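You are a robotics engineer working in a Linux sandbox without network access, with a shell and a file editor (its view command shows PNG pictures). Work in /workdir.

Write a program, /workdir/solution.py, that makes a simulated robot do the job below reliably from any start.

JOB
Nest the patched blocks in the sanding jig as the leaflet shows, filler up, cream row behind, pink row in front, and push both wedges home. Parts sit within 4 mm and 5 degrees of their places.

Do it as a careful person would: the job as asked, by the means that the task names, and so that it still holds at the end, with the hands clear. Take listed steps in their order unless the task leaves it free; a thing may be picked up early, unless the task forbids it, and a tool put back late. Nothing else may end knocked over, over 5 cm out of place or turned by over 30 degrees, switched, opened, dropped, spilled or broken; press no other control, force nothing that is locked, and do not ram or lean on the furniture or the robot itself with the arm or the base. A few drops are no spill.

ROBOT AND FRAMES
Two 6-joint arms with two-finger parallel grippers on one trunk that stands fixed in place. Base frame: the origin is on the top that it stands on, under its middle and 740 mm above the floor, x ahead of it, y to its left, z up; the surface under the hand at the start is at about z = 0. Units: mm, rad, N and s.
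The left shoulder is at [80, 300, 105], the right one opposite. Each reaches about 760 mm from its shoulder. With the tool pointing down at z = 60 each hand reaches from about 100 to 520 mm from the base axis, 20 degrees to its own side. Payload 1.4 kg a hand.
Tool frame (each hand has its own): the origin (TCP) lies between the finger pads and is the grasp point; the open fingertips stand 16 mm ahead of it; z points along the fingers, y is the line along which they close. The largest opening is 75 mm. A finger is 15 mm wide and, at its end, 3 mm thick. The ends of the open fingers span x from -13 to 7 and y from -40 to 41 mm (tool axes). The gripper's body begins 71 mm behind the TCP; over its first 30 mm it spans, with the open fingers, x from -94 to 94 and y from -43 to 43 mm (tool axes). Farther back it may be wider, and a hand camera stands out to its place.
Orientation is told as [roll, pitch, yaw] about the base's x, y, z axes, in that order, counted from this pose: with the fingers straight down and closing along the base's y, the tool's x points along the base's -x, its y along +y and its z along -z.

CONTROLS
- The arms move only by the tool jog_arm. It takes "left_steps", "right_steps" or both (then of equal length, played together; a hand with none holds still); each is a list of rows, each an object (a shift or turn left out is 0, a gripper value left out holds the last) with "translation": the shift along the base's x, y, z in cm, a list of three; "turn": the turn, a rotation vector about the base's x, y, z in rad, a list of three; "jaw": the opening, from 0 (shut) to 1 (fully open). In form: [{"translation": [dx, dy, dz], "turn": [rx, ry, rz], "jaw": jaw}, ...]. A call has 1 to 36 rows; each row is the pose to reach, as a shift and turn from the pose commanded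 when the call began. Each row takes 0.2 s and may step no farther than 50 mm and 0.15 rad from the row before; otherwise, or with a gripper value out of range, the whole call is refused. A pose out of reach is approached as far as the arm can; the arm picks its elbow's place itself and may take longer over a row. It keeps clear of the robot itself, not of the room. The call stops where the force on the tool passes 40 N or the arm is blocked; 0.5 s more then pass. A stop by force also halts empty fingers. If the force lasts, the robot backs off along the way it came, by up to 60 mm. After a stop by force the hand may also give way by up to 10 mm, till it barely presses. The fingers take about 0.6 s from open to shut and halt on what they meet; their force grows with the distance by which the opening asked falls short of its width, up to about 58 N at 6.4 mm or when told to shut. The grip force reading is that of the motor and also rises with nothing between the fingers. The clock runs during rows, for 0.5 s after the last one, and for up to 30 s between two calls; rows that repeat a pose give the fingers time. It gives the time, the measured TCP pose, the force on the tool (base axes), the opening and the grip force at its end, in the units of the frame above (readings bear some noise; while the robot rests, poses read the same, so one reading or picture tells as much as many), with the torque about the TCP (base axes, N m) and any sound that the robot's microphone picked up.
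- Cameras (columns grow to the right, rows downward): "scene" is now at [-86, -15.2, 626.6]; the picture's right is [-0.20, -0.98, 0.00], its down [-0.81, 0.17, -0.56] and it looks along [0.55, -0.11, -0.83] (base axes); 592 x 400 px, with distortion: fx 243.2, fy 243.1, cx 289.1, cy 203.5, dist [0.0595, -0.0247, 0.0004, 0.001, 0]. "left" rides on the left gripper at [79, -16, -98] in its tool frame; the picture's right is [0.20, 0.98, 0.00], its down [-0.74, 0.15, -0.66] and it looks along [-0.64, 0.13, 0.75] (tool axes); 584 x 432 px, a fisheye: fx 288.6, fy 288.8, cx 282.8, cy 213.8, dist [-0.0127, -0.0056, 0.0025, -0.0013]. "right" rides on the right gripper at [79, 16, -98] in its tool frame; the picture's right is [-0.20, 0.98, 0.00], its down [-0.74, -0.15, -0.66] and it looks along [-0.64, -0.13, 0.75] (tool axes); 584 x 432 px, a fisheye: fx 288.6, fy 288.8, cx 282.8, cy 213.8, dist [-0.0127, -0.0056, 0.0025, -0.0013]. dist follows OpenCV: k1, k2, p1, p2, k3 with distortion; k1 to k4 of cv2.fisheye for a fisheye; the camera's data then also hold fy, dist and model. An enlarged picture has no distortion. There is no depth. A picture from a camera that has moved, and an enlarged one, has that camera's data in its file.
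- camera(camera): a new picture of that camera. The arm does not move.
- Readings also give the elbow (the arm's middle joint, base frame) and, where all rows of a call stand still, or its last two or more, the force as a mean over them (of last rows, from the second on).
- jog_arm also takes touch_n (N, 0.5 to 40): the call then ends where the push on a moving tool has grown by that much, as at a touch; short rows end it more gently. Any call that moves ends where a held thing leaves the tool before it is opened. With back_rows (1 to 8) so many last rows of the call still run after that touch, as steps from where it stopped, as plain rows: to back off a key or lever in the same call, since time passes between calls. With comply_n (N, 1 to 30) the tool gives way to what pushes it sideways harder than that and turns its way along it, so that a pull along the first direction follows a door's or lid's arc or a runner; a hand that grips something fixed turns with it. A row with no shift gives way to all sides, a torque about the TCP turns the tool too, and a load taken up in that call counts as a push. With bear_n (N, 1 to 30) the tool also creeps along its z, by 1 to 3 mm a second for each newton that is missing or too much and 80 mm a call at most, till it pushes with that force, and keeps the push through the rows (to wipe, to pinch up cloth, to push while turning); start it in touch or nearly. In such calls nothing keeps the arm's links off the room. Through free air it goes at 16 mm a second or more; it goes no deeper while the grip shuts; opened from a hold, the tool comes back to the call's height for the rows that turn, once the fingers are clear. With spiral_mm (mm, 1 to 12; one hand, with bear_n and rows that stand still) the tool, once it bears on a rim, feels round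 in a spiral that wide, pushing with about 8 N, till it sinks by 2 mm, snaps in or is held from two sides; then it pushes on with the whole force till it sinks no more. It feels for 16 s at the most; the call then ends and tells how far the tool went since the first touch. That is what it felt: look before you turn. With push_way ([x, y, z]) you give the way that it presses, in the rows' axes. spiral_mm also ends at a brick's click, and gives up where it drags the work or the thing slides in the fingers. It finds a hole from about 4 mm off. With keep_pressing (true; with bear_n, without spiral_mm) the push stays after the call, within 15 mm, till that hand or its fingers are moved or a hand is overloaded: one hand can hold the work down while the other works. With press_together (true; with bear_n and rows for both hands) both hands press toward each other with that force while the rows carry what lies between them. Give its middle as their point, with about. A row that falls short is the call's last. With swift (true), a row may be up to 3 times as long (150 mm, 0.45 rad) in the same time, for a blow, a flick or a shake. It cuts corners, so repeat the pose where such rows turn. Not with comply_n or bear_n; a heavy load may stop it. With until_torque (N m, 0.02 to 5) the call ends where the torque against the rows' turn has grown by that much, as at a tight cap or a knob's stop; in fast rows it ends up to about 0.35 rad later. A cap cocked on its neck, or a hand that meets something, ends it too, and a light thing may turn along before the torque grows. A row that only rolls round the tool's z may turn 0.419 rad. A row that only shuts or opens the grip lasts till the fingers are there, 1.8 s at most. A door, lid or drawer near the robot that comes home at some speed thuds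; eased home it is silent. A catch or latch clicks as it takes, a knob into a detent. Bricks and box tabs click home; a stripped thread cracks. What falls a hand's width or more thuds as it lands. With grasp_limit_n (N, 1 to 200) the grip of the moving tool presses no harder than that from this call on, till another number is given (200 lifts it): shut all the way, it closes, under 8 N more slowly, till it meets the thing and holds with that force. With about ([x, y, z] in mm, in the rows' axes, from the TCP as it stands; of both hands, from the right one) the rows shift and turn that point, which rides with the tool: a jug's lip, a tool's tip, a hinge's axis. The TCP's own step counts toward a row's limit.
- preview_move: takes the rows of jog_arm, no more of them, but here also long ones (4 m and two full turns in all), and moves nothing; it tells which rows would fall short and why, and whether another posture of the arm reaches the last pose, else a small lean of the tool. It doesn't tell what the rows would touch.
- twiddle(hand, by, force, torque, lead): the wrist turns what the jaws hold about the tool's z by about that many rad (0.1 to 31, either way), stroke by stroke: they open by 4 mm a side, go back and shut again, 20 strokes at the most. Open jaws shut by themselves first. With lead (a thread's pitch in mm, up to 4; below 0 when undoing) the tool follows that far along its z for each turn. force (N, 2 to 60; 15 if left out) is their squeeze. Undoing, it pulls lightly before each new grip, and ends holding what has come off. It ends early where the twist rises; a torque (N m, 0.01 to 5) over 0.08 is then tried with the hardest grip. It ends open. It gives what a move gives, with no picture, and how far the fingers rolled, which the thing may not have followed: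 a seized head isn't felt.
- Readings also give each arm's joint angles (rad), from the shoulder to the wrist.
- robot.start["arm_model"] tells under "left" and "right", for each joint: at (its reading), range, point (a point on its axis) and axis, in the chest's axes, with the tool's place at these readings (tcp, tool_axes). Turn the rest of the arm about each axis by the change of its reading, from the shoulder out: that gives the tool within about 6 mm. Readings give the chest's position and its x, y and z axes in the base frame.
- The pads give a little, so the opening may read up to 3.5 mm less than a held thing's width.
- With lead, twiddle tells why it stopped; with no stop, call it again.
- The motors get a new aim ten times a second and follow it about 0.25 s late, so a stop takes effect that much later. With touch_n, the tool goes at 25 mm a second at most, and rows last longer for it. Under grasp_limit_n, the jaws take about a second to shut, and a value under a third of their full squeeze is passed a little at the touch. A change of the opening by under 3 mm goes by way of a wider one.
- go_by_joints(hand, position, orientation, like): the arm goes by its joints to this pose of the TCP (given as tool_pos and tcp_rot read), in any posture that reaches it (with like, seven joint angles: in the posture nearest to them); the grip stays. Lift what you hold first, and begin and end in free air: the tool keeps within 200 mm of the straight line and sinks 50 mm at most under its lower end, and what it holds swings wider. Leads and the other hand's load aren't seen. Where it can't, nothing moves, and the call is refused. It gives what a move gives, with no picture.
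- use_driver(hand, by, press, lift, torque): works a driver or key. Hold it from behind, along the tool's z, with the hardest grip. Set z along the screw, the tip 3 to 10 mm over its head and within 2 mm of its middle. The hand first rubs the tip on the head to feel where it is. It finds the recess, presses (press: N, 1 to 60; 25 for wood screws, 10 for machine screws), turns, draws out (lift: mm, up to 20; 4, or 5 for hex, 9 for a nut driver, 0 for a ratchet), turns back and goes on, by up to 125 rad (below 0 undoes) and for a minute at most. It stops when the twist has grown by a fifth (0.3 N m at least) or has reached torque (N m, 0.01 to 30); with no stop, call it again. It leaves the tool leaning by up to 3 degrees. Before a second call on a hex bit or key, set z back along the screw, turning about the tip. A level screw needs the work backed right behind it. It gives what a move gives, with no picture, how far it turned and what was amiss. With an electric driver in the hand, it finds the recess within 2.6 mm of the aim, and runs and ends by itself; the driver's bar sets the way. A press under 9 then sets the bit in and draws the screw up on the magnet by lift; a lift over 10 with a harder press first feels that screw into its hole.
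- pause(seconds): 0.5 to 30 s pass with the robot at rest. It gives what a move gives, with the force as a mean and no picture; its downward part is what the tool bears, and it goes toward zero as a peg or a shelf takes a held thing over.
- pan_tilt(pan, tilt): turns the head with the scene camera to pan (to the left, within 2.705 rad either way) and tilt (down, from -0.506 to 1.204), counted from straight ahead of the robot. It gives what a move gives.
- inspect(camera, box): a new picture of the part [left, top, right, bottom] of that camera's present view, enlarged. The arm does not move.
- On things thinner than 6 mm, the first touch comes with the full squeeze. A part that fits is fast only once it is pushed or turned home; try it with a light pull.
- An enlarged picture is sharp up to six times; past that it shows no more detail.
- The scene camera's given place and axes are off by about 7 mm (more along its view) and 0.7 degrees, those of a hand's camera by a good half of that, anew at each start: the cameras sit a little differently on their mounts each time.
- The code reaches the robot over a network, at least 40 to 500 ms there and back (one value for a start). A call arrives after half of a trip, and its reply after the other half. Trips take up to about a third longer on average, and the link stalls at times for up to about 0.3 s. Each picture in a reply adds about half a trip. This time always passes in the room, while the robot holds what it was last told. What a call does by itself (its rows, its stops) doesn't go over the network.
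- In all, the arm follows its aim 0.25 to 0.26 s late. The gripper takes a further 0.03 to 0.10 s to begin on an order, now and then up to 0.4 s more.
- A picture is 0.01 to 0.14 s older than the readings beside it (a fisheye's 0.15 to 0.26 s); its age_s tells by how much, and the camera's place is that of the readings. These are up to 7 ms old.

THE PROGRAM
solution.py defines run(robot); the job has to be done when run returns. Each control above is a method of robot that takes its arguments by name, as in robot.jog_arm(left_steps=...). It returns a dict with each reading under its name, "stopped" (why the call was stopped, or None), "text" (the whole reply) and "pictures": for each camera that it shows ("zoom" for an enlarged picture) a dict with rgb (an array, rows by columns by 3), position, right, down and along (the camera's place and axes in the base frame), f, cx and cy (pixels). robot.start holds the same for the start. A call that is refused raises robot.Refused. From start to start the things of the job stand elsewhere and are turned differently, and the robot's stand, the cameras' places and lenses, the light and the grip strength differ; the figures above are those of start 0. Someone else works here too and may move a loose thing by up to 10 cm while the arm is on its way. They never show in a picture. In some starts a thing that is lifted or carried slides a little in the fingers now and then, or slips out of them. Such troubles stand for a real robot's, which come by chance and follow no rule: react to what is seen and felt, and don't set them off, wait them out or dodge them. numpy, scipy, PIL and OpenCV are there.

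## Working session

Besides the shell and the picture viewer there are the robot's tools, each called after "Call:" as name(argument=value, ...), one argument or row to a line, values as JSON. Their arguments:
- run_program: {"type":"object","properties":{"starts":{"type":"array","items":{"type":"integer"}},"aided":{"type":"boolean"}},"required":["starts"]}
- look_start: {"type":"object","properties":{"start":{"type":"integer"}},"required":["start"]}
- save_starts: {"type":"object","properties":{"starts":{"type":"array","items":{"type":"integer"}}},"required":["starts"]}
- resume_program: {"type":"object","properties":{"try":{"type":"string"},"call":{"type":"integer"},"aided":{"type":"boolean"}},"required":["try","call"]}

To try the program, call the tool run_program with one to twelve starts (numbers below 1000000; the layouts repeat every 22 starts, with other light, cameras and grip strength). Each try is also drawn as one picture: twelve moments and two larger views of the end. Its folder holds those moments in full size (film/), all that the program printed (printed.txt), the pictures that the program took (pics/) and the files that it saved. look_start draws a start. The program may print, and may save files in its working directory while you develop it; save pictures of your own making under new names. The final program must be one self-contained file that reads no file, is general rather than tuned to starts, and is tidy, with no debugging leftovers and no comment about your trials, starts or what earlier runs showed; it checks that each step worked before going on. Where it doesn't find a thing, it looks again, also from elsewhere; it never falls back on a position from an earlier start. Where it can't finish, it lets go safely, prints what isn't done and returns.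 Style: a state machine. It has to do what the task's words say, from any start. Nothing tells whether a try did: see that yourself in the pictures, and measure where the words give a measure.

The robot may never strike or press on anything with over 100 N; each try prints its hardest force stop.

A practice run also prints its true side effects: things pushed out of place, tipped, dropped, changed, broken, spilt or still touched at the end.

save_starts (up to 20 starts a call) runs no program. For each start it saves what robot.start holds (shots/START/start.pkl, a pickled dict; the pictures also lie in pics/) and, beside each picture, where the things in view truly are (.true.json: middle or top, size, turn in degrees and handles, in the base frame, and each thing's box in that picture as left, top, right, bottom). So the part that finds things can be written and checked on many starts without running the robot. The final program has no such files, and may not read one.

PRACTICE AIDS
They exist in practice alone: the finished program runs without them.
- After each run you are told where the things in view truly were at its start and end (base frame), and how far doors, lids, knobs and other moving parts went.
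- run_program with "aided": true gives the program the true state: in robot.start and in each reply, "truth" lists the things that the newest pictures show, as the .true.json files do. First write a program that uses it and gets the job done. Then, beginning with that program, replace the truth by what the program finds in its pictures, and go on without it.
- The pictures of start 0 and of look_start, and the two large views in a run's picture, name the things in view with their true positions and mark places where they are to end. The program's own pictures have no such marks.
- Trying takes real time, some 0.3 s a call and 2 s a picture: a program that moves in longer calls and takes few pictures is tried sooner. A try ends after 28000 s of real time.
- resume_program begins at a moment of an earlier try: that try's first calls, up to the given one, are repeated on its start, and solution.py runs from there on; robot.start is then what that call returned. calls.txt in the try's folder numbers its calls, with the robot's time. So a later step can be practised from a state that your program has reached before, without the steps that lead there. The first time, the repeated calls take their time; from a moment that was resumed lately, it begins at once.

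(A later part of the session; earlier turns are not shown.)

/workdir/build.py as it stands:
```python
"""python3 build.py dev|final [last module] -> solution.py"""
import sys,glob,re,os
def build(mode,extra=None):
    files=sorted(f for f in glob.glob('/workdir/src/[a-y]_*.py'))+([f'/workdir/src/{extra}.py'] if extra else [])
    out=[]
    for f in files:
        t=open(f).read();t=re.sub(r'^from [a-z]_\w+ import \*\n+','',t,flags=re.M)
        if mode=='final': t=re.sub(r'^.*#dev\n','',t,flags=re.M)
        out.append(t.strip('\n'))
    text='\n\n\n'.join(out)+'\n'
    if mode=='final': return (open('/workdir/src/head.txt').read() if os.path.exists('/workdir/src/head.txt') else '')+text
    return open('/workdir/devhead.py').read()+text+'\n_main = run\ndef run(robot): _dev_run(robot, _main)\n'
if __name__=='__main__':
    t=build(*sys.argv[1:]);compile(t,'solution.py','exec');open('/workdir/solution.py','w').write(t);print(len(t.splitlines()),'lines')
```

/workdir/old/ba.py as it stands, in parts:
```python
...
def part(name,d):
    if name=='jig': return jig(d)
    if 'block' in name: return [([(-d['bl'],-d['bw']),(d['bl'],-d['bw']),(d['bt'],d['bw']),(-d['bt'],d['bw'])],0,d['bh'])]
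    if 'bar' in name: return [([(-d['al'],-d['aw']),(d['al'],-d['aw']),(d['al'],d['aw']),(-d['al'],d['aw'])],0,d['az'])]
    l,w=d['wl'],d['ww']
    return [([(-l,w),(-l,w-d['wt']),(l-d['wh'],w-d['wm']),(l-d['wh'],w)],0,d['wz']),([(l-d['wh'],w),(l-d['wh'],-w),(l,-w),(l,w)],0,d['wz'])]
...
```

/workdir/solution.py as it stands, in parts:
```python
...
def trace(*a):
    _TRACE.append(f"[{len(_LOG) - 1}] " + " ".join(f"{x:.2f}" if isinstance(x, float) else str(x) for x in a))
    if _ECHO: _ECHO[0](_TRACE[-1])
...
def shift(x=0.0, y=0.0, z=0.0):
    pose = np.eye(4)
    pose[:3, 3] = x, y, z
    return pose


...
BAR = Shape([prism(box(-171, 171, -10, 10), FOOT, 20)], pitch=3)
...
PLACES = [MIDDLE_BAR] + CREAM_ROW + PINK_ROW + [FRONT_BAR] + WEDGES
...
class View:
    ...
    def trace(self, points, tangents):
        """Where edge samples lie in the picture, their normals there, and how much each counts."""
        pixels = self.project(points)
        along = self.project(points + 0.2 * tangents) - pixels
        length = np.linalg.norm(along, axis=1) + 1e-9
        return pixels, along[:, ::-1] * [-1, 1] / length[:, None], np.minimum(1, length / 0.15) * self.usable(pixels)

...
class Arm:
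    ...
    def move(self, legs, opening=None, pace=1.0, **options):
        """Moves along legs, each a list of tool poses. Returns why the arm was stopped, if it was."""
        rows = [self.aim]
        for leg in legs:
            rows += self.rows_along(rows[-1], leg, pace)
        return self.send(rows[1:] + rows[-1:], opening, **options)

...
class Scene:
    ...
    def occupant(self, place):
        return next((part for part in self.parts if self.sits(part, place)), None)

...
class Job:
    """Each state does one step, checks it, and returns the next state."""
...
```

```bash
cd /workdir && for s in 226 230 232; do echo == $s; grep -E "\] (ends|TROUBLE|part bar|track bar)" runs/027_start$s/trace.txt | grep -vE "track bar \[ *-(4[0-9]|10[0-9]|11[0-9])\." | cut -c1-170; done; sed -n '/^\[32\]/,/^\[47\]/p' runs/027_start230/trace.txt | grep -vE "track|part " | cut -c1-200
```

```text
== 226
[18] part bar [-214.33  -31.35   84.93] 0.00 1.00 587.74
[18] part bar [-299.29  -20.07   80.81] 0.00 1.00 410.35
[33] track bar [-214.69  -31.77   84.86] [-0.36 -0.43 -0.07] 1.00 85.45
[42] ends 0.98 177.60 0 [ 0.1   0.7   1.12 -0.54 -0.13  0.02]
[47] ends 0.98 186.20 0 [ 0.1   0.15  0.47 -0.29  0.09  0.  ]
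[258] track bar [-299.88  -19.97   80.86] [-0.59  0.09  0.05] 1.00 80.44
[267] ends 0.98 177.00 0 [-1.37 -0.73 -1.63 -5.2  -0.09 -0.6 ]
[272] ends 0.99 170.40 0 [ 0.11  0.16  0.36 -1.1   0.09  0.  ]
== 230
[21] part bar [-387.91   79.53   94.22] 0.00 0.99 503.96
[21] part bar [-272.33  -26.04  106.57] 0.00 1.00 272.05
[33] TROUBLE the right arm doesn't reach
[46] track bar [-387.88   79.44   94.22] [ 0.04 -0.09  0.  ] 0.98 517.91
[46] track bar [-272.32  -25.93  106.57] [0.01 0.11 0.  ] 1.00 272.05
[49] track bar [-387.64   79.26   94.22] [ 0.24 -0.18 -0.  ] 1.00 113.20
[58] ends 0.98 209.00 0 [ 0.1   0.85 -0.03 -0.53 -0.16  0.04]
[63] ends 0.99 196.20 0 [ 0.14 -0.36  0.26 -0.21  0.21  0.  ]
[304] track bar [-272.28  -26.63  106.44] [ 0.05 -0.7  -0.14] 0.96 95.80
[313] ends 1.00 182.90 0 [ 0.09  0.98  1.09 -0.94 -0.1   0.03]
[318] ends 0.99 192.00 0 [ 0.22 -0.08  0.32 -0.61  0.22  0.02]
[412] track bar [-50.17   0.74  91.61] [-3.84 -0.13  1.52] 0.69 80.22
== 232
[18] part bar [-282.25   16.89   89.65] 0.00 1.00 660.19
[18] part bar [-220.09  -35.89   81.75] 0.00 1.00 484.54
[35] track bar [-220.56  -35.94   81.53] [-0.46 -0.06 -0.22] 1.00 84.24
[44] ends 0.98 217.00 0 [ 0.08 -0.52  0.38 -0.14 -0.04 -0.  ]
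[49] ends 0.98 222.90 0 [ 0.11 -0.57  0.34 -0.35  0.12  0.01]
[124] TROUBLE the right arm was stopped: stopped in row 8 (right hand): the held thing left the tool; the commanded pose is now the measured one
[134] track bar [-282.23   16.92   89.67] [0.03 0.03 0.02] 1.00 660.19
[268] track bar [-282.74   17.34   89.48] [-0.52  0.42 -0.19] 1.00 86.96
[277] ends 0.97 235.60 0 [ 0.15 -0.61 -0.7   0.59 -0.01 -0.02]
[282] ends 0.98 237.00 0 [ 0.39  0.09  0.06 -0.45  0.24 -0.03]
[339] track bar [-52.05  -2.3   89.02] [-5.76 -2.27 -0.92] 0.78 60.65
[32] locate right 0.99 176.91 [ 5.23  4.15 -2.8   0.9  -0.17  0.02] exp [5.2  4.01 1.93] left [1.59 1.59 0.72 0.47 0.49 0.08]
[32] filler 0.53
[32] redness [-0.08 -0.07 -0.07 -0.06 -0.06 -0.04  0.08  0.09  0.09  0.1   0.1   0.11]
[32] redness [-0.08 -0.07 -0.07 -0.06 -0.06 -0.04  0.08  0.09  0.09  0.1   0.1   0.11]
[32] STATE search
[32] STATE choose
[32] PLAN middle bar approach right bar [-387.91   79.53   94.22] [-47.5  -0.   90. ] 36 [  1.46 275.91  24.98   0.19  -0.    -0.26] [  0.49 420.64  42.98   1.09   0.    -0.26]
[32] STATE approach
[33] send right 36 50 {} None [ 0.23 -0.67  9.7  -0.07 -0.2  -0.56] [0.5, -0.4, 1.0] 49.70
[33] TROUBLE the right arm doesn't reach
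[33] STATE recover
[34] send right 3 55.70 {} None [ 0.5   0.   -0.8  -0.11 -0.    0.23] [-0.9, -2.5, -0.3] 55.60
[35] send right 7 None {} None [ 0.39  0.69 -2.13  0.11  0.01  0.06] [0.3, -0.3, -0.8] 55.60
[35] STATE survey
[36] send right 36 50 {} None [-0.19 -0.22 -0.98 -0.4  -0.14  0.71] [-2.0, -0.8, 0.7] 49.60
[46] redness [-0.08 -0.07 -0.07 -0.06 -0.06 -0.04  0.08  0.09  0.09  0.1   0.1   0.11]
[46] redness [-0.08 -0.07 -0.07 -0.06 -0.06 -0.04  0.08  0.09  0.09  0.1   0.1   0.11]
[46] STATE search
[46] STATE choose
[46] PLAN middle bar approach right bar [-387.88   79.44   94.22] [-47.5  -0.   90. ] 36 [  1.43 240.64  25.05   0.22  -0.    -0.35] [  0.41 405.27  43.05   1.17   0.    -0.35]
[46] STATE approach
[47] send right 36 50 {} None [-0.22 -0.37 -0.45  0.09 -0.09  0.28] [0.1, 1.0, 2.0] 49.60
```

```bash
cd /workdir && python3 build.py dev && tail -25 solution.py && cat >> solution.py <<'E'

_approach, _choose = Job.approach, Job.choose
def approach(self):
    if self.move.part.shape is BAR and not hasattr(self, "fault"):
        self.fault = [55, -40, -75, 28][int(abs(self.move.part.pose[0, 3]) + 0.5) // 20 % 4]
        trace("FAULT", self.fault)
        self.move.part.pose = self.move.part.pose @ shift(self.fault)
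    return _approach(self)
def choose(self):
    if any(p.kind == "bar" and self.scene.occupant(p) for p in PLACES):
        return self.report
    return _choose(self)
Job.approach, Job.choose = approach, choose
E
```

```text
2549 lines
            self.troubles += 1
            return self.search
        return self.report

    def let_go(self):
        """Lowers what is still held till it rests, opens the fingers and lifts the hands."""
        for arm in self.rig.arms:
            with suppress(Trouble):
                if arm.held:
                    arm.move([[raised(arm.tool, -arm.load.pose[2, 3])]], pace=0.3, touch_n=TOUCH)
                    arm.held = None
                    arm.relax(arm.opening + 10)
                arm.move([[above(arm, arm.tool, max(0, 100 - arm.tool[2, 3]))]], pace=0.4)
        return self.report

    def report(self):
        left = [place.name for place in PLACES if not self.scene.is_home(place)]
        print("not done: " + ", ".join(left) if left else "done: all parts sit in their places")


def run(robot):
    Job(robot).run()

_main = run
def run(robot): _dev_run(robot, _main)
```

Call:
run_program(
  starts=[226,232,12,9],
)

```text
start 226: the program ran to its end; ended at 96 s after 54 calls; force stops 0; side effects: none; picture: runs/028_start226/film.png
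truly, at the start (base frame, mm): patched cream block middle [173.0, 227.0, 16.0], turned -76.0 degrees; patched cream block middle [169.0, -379.0, 16.0], turned 71.0 degrees; patched cream block middle [350.0, 349.0, 16.0], turned -123.0 degrees; patched cream block middle [344.0, -285.0, 16.0], turned -101.0 degrees; patched cream block middle [413.0, 243.0, 16.0], turned 86.0 degrees; patched cream block middle [484.0, -443.0, 16.0], turned -103.0 degrees; patched pink block middle [251.0, -367.0, 16.0], turned -106.0 degrees; patched pink block middle [256.0, 388.0, 16.0], turned 65.0 degrees; patched pink block middle [368.0, -445.0, 16.0], turned 38.0 degrees; patched pink block middle [244.0, 230.0, 16.0], turned 103.0 degrees; patched pink block middle [460.0, -276.0, 16.0], turned 73.0 degrees; patched pink block middle [441.0, 398.0, 16.0], turned -81.0 degrees; clamp bar middle [181.0, -60.0, 10.0], turned -99.0 degrees; clamp bar middle [266.0, -72.0, 10.0], turned -95.0 degrees; red wedge middle [572.0, 238.0, 12.0], turned -103.0 degrees; red wedge middle [594.0, -378.0, 12.0], turned 156.0 degrees
truly, at the end (base frame, mm): patched cream block middle [173.0, 227.0, 16.0], turned -76.0 degrees; patched cream block middle [169.0, -379.0, 16.0], turned 71.0 degrees; patched cream block middle [350.0, 349.0, 16.0], turned -123.0 degrees; patched cream block middle [344.0, -285.0, 16.0], turned -101.0 degrees; patched cream block middle [413.0, 243.0, 16.0], turned 86.0 degrees; patched pink block middle [256.0, 388.0, 16.0], turned 65.0 degrees; patched pink block middle [368.0, -445.0, 16.0], turned 38.0 degrees; patched pink block middle [244.0, 230.0, 16.0], turned 103.0 degrees; patched pink block middle [460.0, -276.0, 16.0], turned 73.0 degrees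; patched pink block middle [441.0, 398.0, 16.0], turned -81.0 degrees; clamp bar middle [181.0, -60.0, 10.0], turned -99.0 degrees; clamp bar middle [433.0, -40.0, 28.0], turned -90.0 degrees; red wedge middle [572.0, 238.0, 12.0], turned -103.0 degrees; leaflet middle [661.0, -67.0, 133.0], turned -90.0 degrees
not done: cream block 1 from the left, cream block 2 from the left, cream block 6 from the left, cream block 5 from the left, cream block 4 from the left, cream block 3 from the left, pink block 6 from the left, pink block 5 from the left, pink block 1 from the left, pink block 2 from the left, pink block 3 from the left, pink block 4 from the left, front bar, left wedge, right wedge
calls 55 real 158 cpu 13

start 232: the program ran to its end; ended at 127 s after 66 calls; force stops 0; side effects: none; picture: runs/028_start232/film.png
truly, at the start (base frame, mm): patched cream block middle [210.0, 316.0, 16.0], turned -65.0 degrees; patched cream block middle [222.0, -354.0, 16.0], turned 55.0 degrees; patched cream block middle [360.0, 502.0, 16.0], turned -91.0 degrees; patched cream block middle [355.0, -224.0, 16.0], turned -73.0 degrees; patched cream block middle [409.0, 313.0, 16.0], turned 94.0 degrees; patched cream block middle [441.0, -375.0, 16.0], turned -89.0 degrees; patched pink block middle [201.0, -234.0, 16.0], turned -102.0 degrees; patched pink block middle [197.0, 466.0, 16.0], turned 96.0 degrees; patched pink block middle [331.0, -359.0, 16.0], turned -66.0 degrees; patched pink block middle [344.0, 310.0, 16.0], turned 88.0 degrees; patched pink block middle [429.0, -205.0, 16.0], turned 106.0 degrees; patched pink block middle [497.0, 458.0, 16.0], turned -46.0 degrees; clamp bar middle [198.0, 77.0, 10.0], turned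 -90.0 degrees; clamp bar middle [260.0, 24.0, 10.0], turned -98.0 degrees; red wedge middle [516.0, 334.0, 12.0], turned -90.0 degrees; red wedge middle [507.0, -187.0, 12.0], turned -80.0 degrees
truly, at the end (base frame, mm): patched cream block middle [210.0, 316.0, 16.0], turned -65.0 degrees; patched cream block middle [222.0, -354.0, 16.0], turned 55.0 degrees; patched cream block middle [360.0, 502.0, 16.0], turned -91.0 degrees; patched cream block middle [355.0, -224.0, 16.0], turned -73.0 degrees; patched cream block middle [441.0, -375.0, 16.0], turned -89.0 degrees; patched pink block middle [201.0, -234.0, 16.0], turned -102.0 degrees; patched pink block middle [197.0, 466.0, 16.0], turned 96.0 degrees; patched pink block middle [331.0, -359.0, 16.0], turned -66.0 degrees; patched pink block middle [344.0, 310.0, 16.0], turned 88.0 degrees; patched pink block middle [429.0, -205.0, 16.0], turned 106.0 degrees; patched pink block middle [497.0, 458.0, 16.0], turned -46.0 degrees; clamp bar middle [198.0, 77.0, 10.0], turned -90.0 degrees; clamp bar middle [432.0, 60.0, 28.0], turned -90.0 degrees; red wedge middle [507.0, -187.0, 12.0], turned -80.0 degrees; leaflet middle [672.0, 69.0, 133.0], turned -96.0 degrees
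trouble: the bar is not where it was
not done: cream block 1 from the left, cream block 2 from the left, cream block 6 from the left, cream block 5 from the left, cream block 4 from the left, cream block 3 from the left, pink block 6 from the left, pink block 5 from the left, pink block 1 from the left, pink block 2 from the left, pink block 3 from the left, pink block 4 from the left, front bar, left wedge, right wedge
calls 67 real 190 cpu 15

start 12: the program ran to its end; ended at 111 s after 61 calls; force stops 0; side effects: none; picture: runs/028_start12/film.png
truly, at the start (base frame, mm): patched cream block middle [210.0, 316.0, 16.0], turned -65.0 degrees; patched cream block middle [222.0, -354.0, 16.0], turned 55.0 degrees; patched cream block middle [360.0, 502.0, 16.0], turned -91.0 degrees; patched cream block middle [355.0, -224.0, 16.0], turned -73.0 degrees; patched cream block middle [409.0, 313.0, 16.0], turned 94.0 degrees; patched cream block middle [441.0, -375.0, 16.0], turned -89.0 degrees; patched pink block middle [201.0, -234.0, 16.0], turned -102.0 degrees; patched pink block middle [197.0, 466.0, 16.0], turned 96.0 degrees; patched pink block middle [331.0, -359.0, 16.0], turned -66.0 degrees; patched pink block middle [344.0, 310.0, 16.0], turned 88.0 degrees; patched pink block middle [429.0, -205.0, 16.0], turned 106.0 degrees; patched pink block middle [497.0, 458.0, 16.0], turned -46.0 degrees; clamp bar middle [198.0, 77.0, 10.0], turned -90.0 degrees; clamp bar middle [260.0, 24.0, 10.0], turned -98.0 degrees; red wedge middle [516.0, 334.0, 12.0], turned -90.0 degrees; red wedge middle [507.0, -187.0, 12.0], turned -80.0 degrees
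truly, at the end (base frame, mm): patched cream block middle [222.0, -354.0, 16.0], turned 55.0 degrees; patched cream block middle [360.0, 502.0, 16.0], turned -91.0 degrees; patched cream block middle [355.0, -224.0, 16.0], turned -73.0 degrees; patched cream block middle [441.0, -375.0, 16.0], turned -89.0 degrees; patched pink block middle [201.0, -234.0, 16.0], turned -102.0 degrees; patched pink block middle [197.0, 466.0, 16.0], turned 96.0 degrees; patched pink block middle [331.0, -359.0, 16.0], turned -66.0 degrees; patched pink block middle [429.0, -205.0, 16.0], turned 106.0 degrees; patched pink block middle [497.0, 458.0, 16.0], turned -46.0 degrees; clamp bar middle [198.0, 77.0, 10.0], turned -90.0 degrees; clamp bar middle [432.0, 60.0, 28.0], turned -90.0 degrees; red wedge middle [507.0, -187.0, 12.0], turned -80.0 degrees; leaflet middle [672.0, 69.0, 133.0], turned -96.0 degrees
not done: cream block 1 from the left, cream block 2 from the left, cream block 6 from the left, cream block 5 from the left, cream block 4 from the left, cream block 3 from the left, pink block 6 from the left, pink block 5 from the left, pink block 1 from the left, pink block 2 from the left, pink block 3 from the left, pink block 4 from the left, front bar, left wedge, right wedge
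calls 62 real 182 cpu 15

start 9: the program ran to its end; ended at 111 s after 55 calls; force stops 0; side effects: none; picture: runs/028_start9/film.png
truly, at the start (base frame, mm): patched cream block middle [156.0, 255.0, 16.0], turned -86.0 degrees; patched cream block middle [231.0, -324.0, 16.0], turned 67.0 degrees; patched cream block middle [253.0, 325.0, 16.0], turned -104.0 degrees; patched cream block middle [347.0, -209.0, 16.0], turned -65.0 degrees; patched cream block middle [429.0, 307.0, 16.0], turned 81.0 degrees; patched cream block middle [521.0, -259.0, 16.0], turned -79.0 degrees; patched pink block middle [227.0, -197.0, 16.0], turned -107.0 degrees; patched pink block middle [151.0, 434.0, 16.0], turned 99.0 degrees; patched pink block middle [306.0, -358.0, 16.0], turned -78.0 degrees; patched pink block middle [348.0, 307.0, 16.0], turned 123.0 degrees; patched pink block middle [456.0, -206.0, 16.0], turned 85.0 degrees; patched pink block middle [500.0, 469.0, 16.0], turned -77.0 degrees; clamp bar middle [234.0, 42.0, 10.0], turned -85.0 degrees; clamp bar middle [152.0, -143.0, 10.0], turned -88.0 degrees; red wedge middle [515.0, 293.0, 12.0], turned -74.0 degrees; red wedge middle [529.0, -114.0, 12.0], turned -95.0 degrees
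truly, at the end (base frame, mm): patched cream block middle [156.0, 255.0, 16.0], turned -86.0 degrees; patched cream block middle [231.0, -324.0, 16.0], turned 67.0 degrees; patched cream block middle [253.0, 325.0, 16.0], turned -104.0 degrees; patched cream block middle [347.0, -209.0, 16.0], turned -65.0 degrees; patched cream block middle [429.0, 307.0, 16.0], turned 81.0 degrees; patched cream block middle [521.0, -259.0, 16.0], turned -79.0 degrees; patched pink block middle [227.0, -197.0, 16.0], turned -107.0 degrees; patched pink block middle [151.0, 434.0, 16.0], turned 99.0 degrees; patched pink block middle [306.0, -358.0, 16.0], turned -78.0 degrees; patched pink block middle [348.0, 307.0, 16.0], turned 123.0 degrees; patched pink block middle [456.0, -206.0, 16.0], turned 85.0 degrees; clamp bar middle [234.0, 42.0, 10.0], turned -85.0 degrees; clamp bar middle [433.0, 60.0, 28.0], turned -90.0 degrees; red wedge middle [515.0, 293.0, 12.0], turned -74.0 degrees; red wedge middle [529.0, -114.0, 12.0], turned -95.0 degrees; leaflet middle [701.0, 77.0, 133.0], turned -94.0 degrees
not done: cream block 1 from the left, cream block 2 from the left, cream block 6 from the left, cream block 5 from the left, cream block 4 from the left, cream block 3 from the left, pink block 6 from the left, pink block 5 from the left, pink block 1 from the left, pink block 2 from the left, pink block 3 from the left, pink block 4 from the left, front bar, left wedge, right wedge
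calls 56 real 173 cpu 14
```

```bash
cd /workdir && for s in 226 232 12 9; do echo == $s; grep -E "\] (FAULT|ends|TROUBLE|SEAT|track bar)" runs/028_start$s/trace.txt | cut -c1-170; done; python3 build.py final; python3 chk.py; diff solution.py old/final_024.py
```

```text
== 226
[31] FAULT -40
[33] track bar [-218.18  -71.16   84.9 ] [-0.32  0.03 -0.03] 0.93 85.36
[42] ends 0.99 204.90 40 [ 0.35 39.21  0.27 -0.77 -0.15 -0.  ]
[46] ends 0.95 220.10 0 [ 0.11  0.31  0.44 -0.76  0.01  0.01]
[51] ends 0.98 236.90 0 [ 0.09  0.37  0.09 -0.53  0.18  0.01]
[51] SEAT 2 0 [ 0.36  0.95 -0.42  0.34  0.02 -0.06]
[54] track bar [-47.53   0.96  89.72] [-0.39  0.   -0.22] 1.00 82.60
== 232
[31] FAULT 55
[35] track bar [-212.65   18.61   81.64] [-0.45  0.06 -0.11] 0.93 84.43
[35] TROUBLE the bar is not where it was
[46] track bar [-282.25   16.9    89.65] [ 0.   -0.01  0.  ] 1.00 660.19
[49] track bar [-220.65  -36.07   81.53] [-0.55 -0.18 -0.22] 0.99 85.12
[58] ends 0.99 219.70 0 [ 0.04 -0.51 -0.08 -0.15 -0.04  0.01]
[63] ends 0.98 229.20 0 [ 0.1  -0.62  0.24 -0.45  0.14  0.02]
[63] SEAT 1 0 [-0.46  0.81 -0.33  0.06  0.4  -0.04]
[66] track bar [-48.14   0.91  89.86] [-0.19  0.1  -0.1 ] 1.00 84.87
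== 12
[31] FAULT -40
[35] track bar [-226.32  -75.36   81.49] [-0.53 -0.   -0.26] 0.83 86.51
[44] ends 0.98 168.70 30 [ 0.18 39.21 -3.09 -1.89  0.26 -0.47]
[48] ends 0.99 159.80 0 [-0.17  0.06 -2.02 -1.81 -0.09  0.04]
[53] ends 1.00 168.50 0 [ 0.13 -0.02  0.77  0.3   0.06  0.01]
[53] SEAT 2 0 [ 1.63 -1.55 -0.72 -0.45  0.03 -0.99]
[58] ends 0.99 172.00 0 [ 0.13 -0.11  0.81  0.24  0.08  0.01]
[58] SEAT 2 1 [-0.31  1.14 -0.61 -0.32  0.1  -0.26]
[61] track bar [-48.35   1.05  89.93] [-0.55 -0.11  0.19] 0.99 91.07
== 9
[30] FAULT 55
[34] track bar [-330.6  -148.1    91.66] [-0.52  0.07 -0.15] 0.94 86.60
[43] ends 0.93 248.10 -60 [  0.18 -60.27  -0.13  -0.04  -0.11   0.02]
[47] ends 0.96 245.40 0 [ 0.43 -0.01  0.86 -0.39 -0.03  0.  ]
[52] ends 0.98 242.90 0 [ 0.16  0.28  1.   -0.31  0.22  0.02]
[52] SEAT 2 0 [0.58 0.76 0.38 0.09 0.1  0.38]
[55] track bar [-47.33   0.76  90.31] [-0.41 -0.01 -0.07] 1.00 84.17
2504 lines
undefined set()
default only patches pitch
unused local suits {'outward', 'pointing'}
unused local suits {'outward'}
857,863d856
< def far_slide(views, bar, others):
<     """How far along itself the bar has to be slid to fit the views clearly better, if at all."""
<     slides = np.arange(-120, 121, 5)
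<     merits = [merit(*agreement(views, [bar.at(bar.pose @ shift(x))], others)) for x in slides]
<     return slides[np.argmax(merits - np.abs(slides) / 20 + 3 * (slides == 0))]
< 
< 
1452c1445
<         bar, others = arm.load, self.things()
---
>         bar = arm.load
1456,1459c1449
<         search = covariance, draws(4 * covariance, 8000), 4
<         fitted, share, shown = refit(views, bar, others, *search)
<         if slide := far_slide(views, fitted, others):
<             fitted, share, shown = refit(views, fitted.at(fitted.pose @ shift(slide)), others, *search)
---
>         fitted, share, shown = refit(views, bar, self.things(), covariance, draws(4 * covariance, 8000), 4)
1461c1451
<             arm.held.pose = inverse(arm.tool) @ fitted.pose @ shift(lengthwise_miss(views, fitted, others))
---
>             arm.held.pose = inverse(arm.tool) @ fitted.pose @ shift(lengthwise_miss(views, fitted, self.things()))
1522d1511
< DROOPS = (30, 20, 10)   # a wedge comes so much higher, as far as the arm reaches, in case its tip sinks on the way
1680,1685d1668
<     def arrival(self):
<         """The tool's pose at the end of the carry."""
<         hover = self.way_down()[0]
<         higher = (raised(hover, droop) for droop in DROOPS if self.place in WEDGES)
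<         return next((tool for tool in higher if self.arm.room(tool) > 0.06), hover)
< 
1852c1835
<             move.arm, move.way_in()[0], move.arrival(), move.grip.width, self.obstacles(move.arm, move.part), held)
---
>             move.arm, move.way_in()[0], move.way_down()[0], move.grip.width, self.obstacles(move.arm, move.part), held)
2298c2281
<         self.travel(arm, move.arrival())
---
>         self.travel(arm, move.way_down()[0])
```

```bash
cd /workdir && cp solution.py old/final_029.py && cp -r src old/src_029 && grep -nE "trace|#dev|pickle|open\(" solution.py
```

```text
565:    def trace(self, points, tangents):
604:        pixels, normals, counts = self.trace(points, tangents)
623:    pixels, normals, counts = view.trace(points, tangents)
683:    pixels, normals, counts = view.trace(points[some], tangents[some])
```

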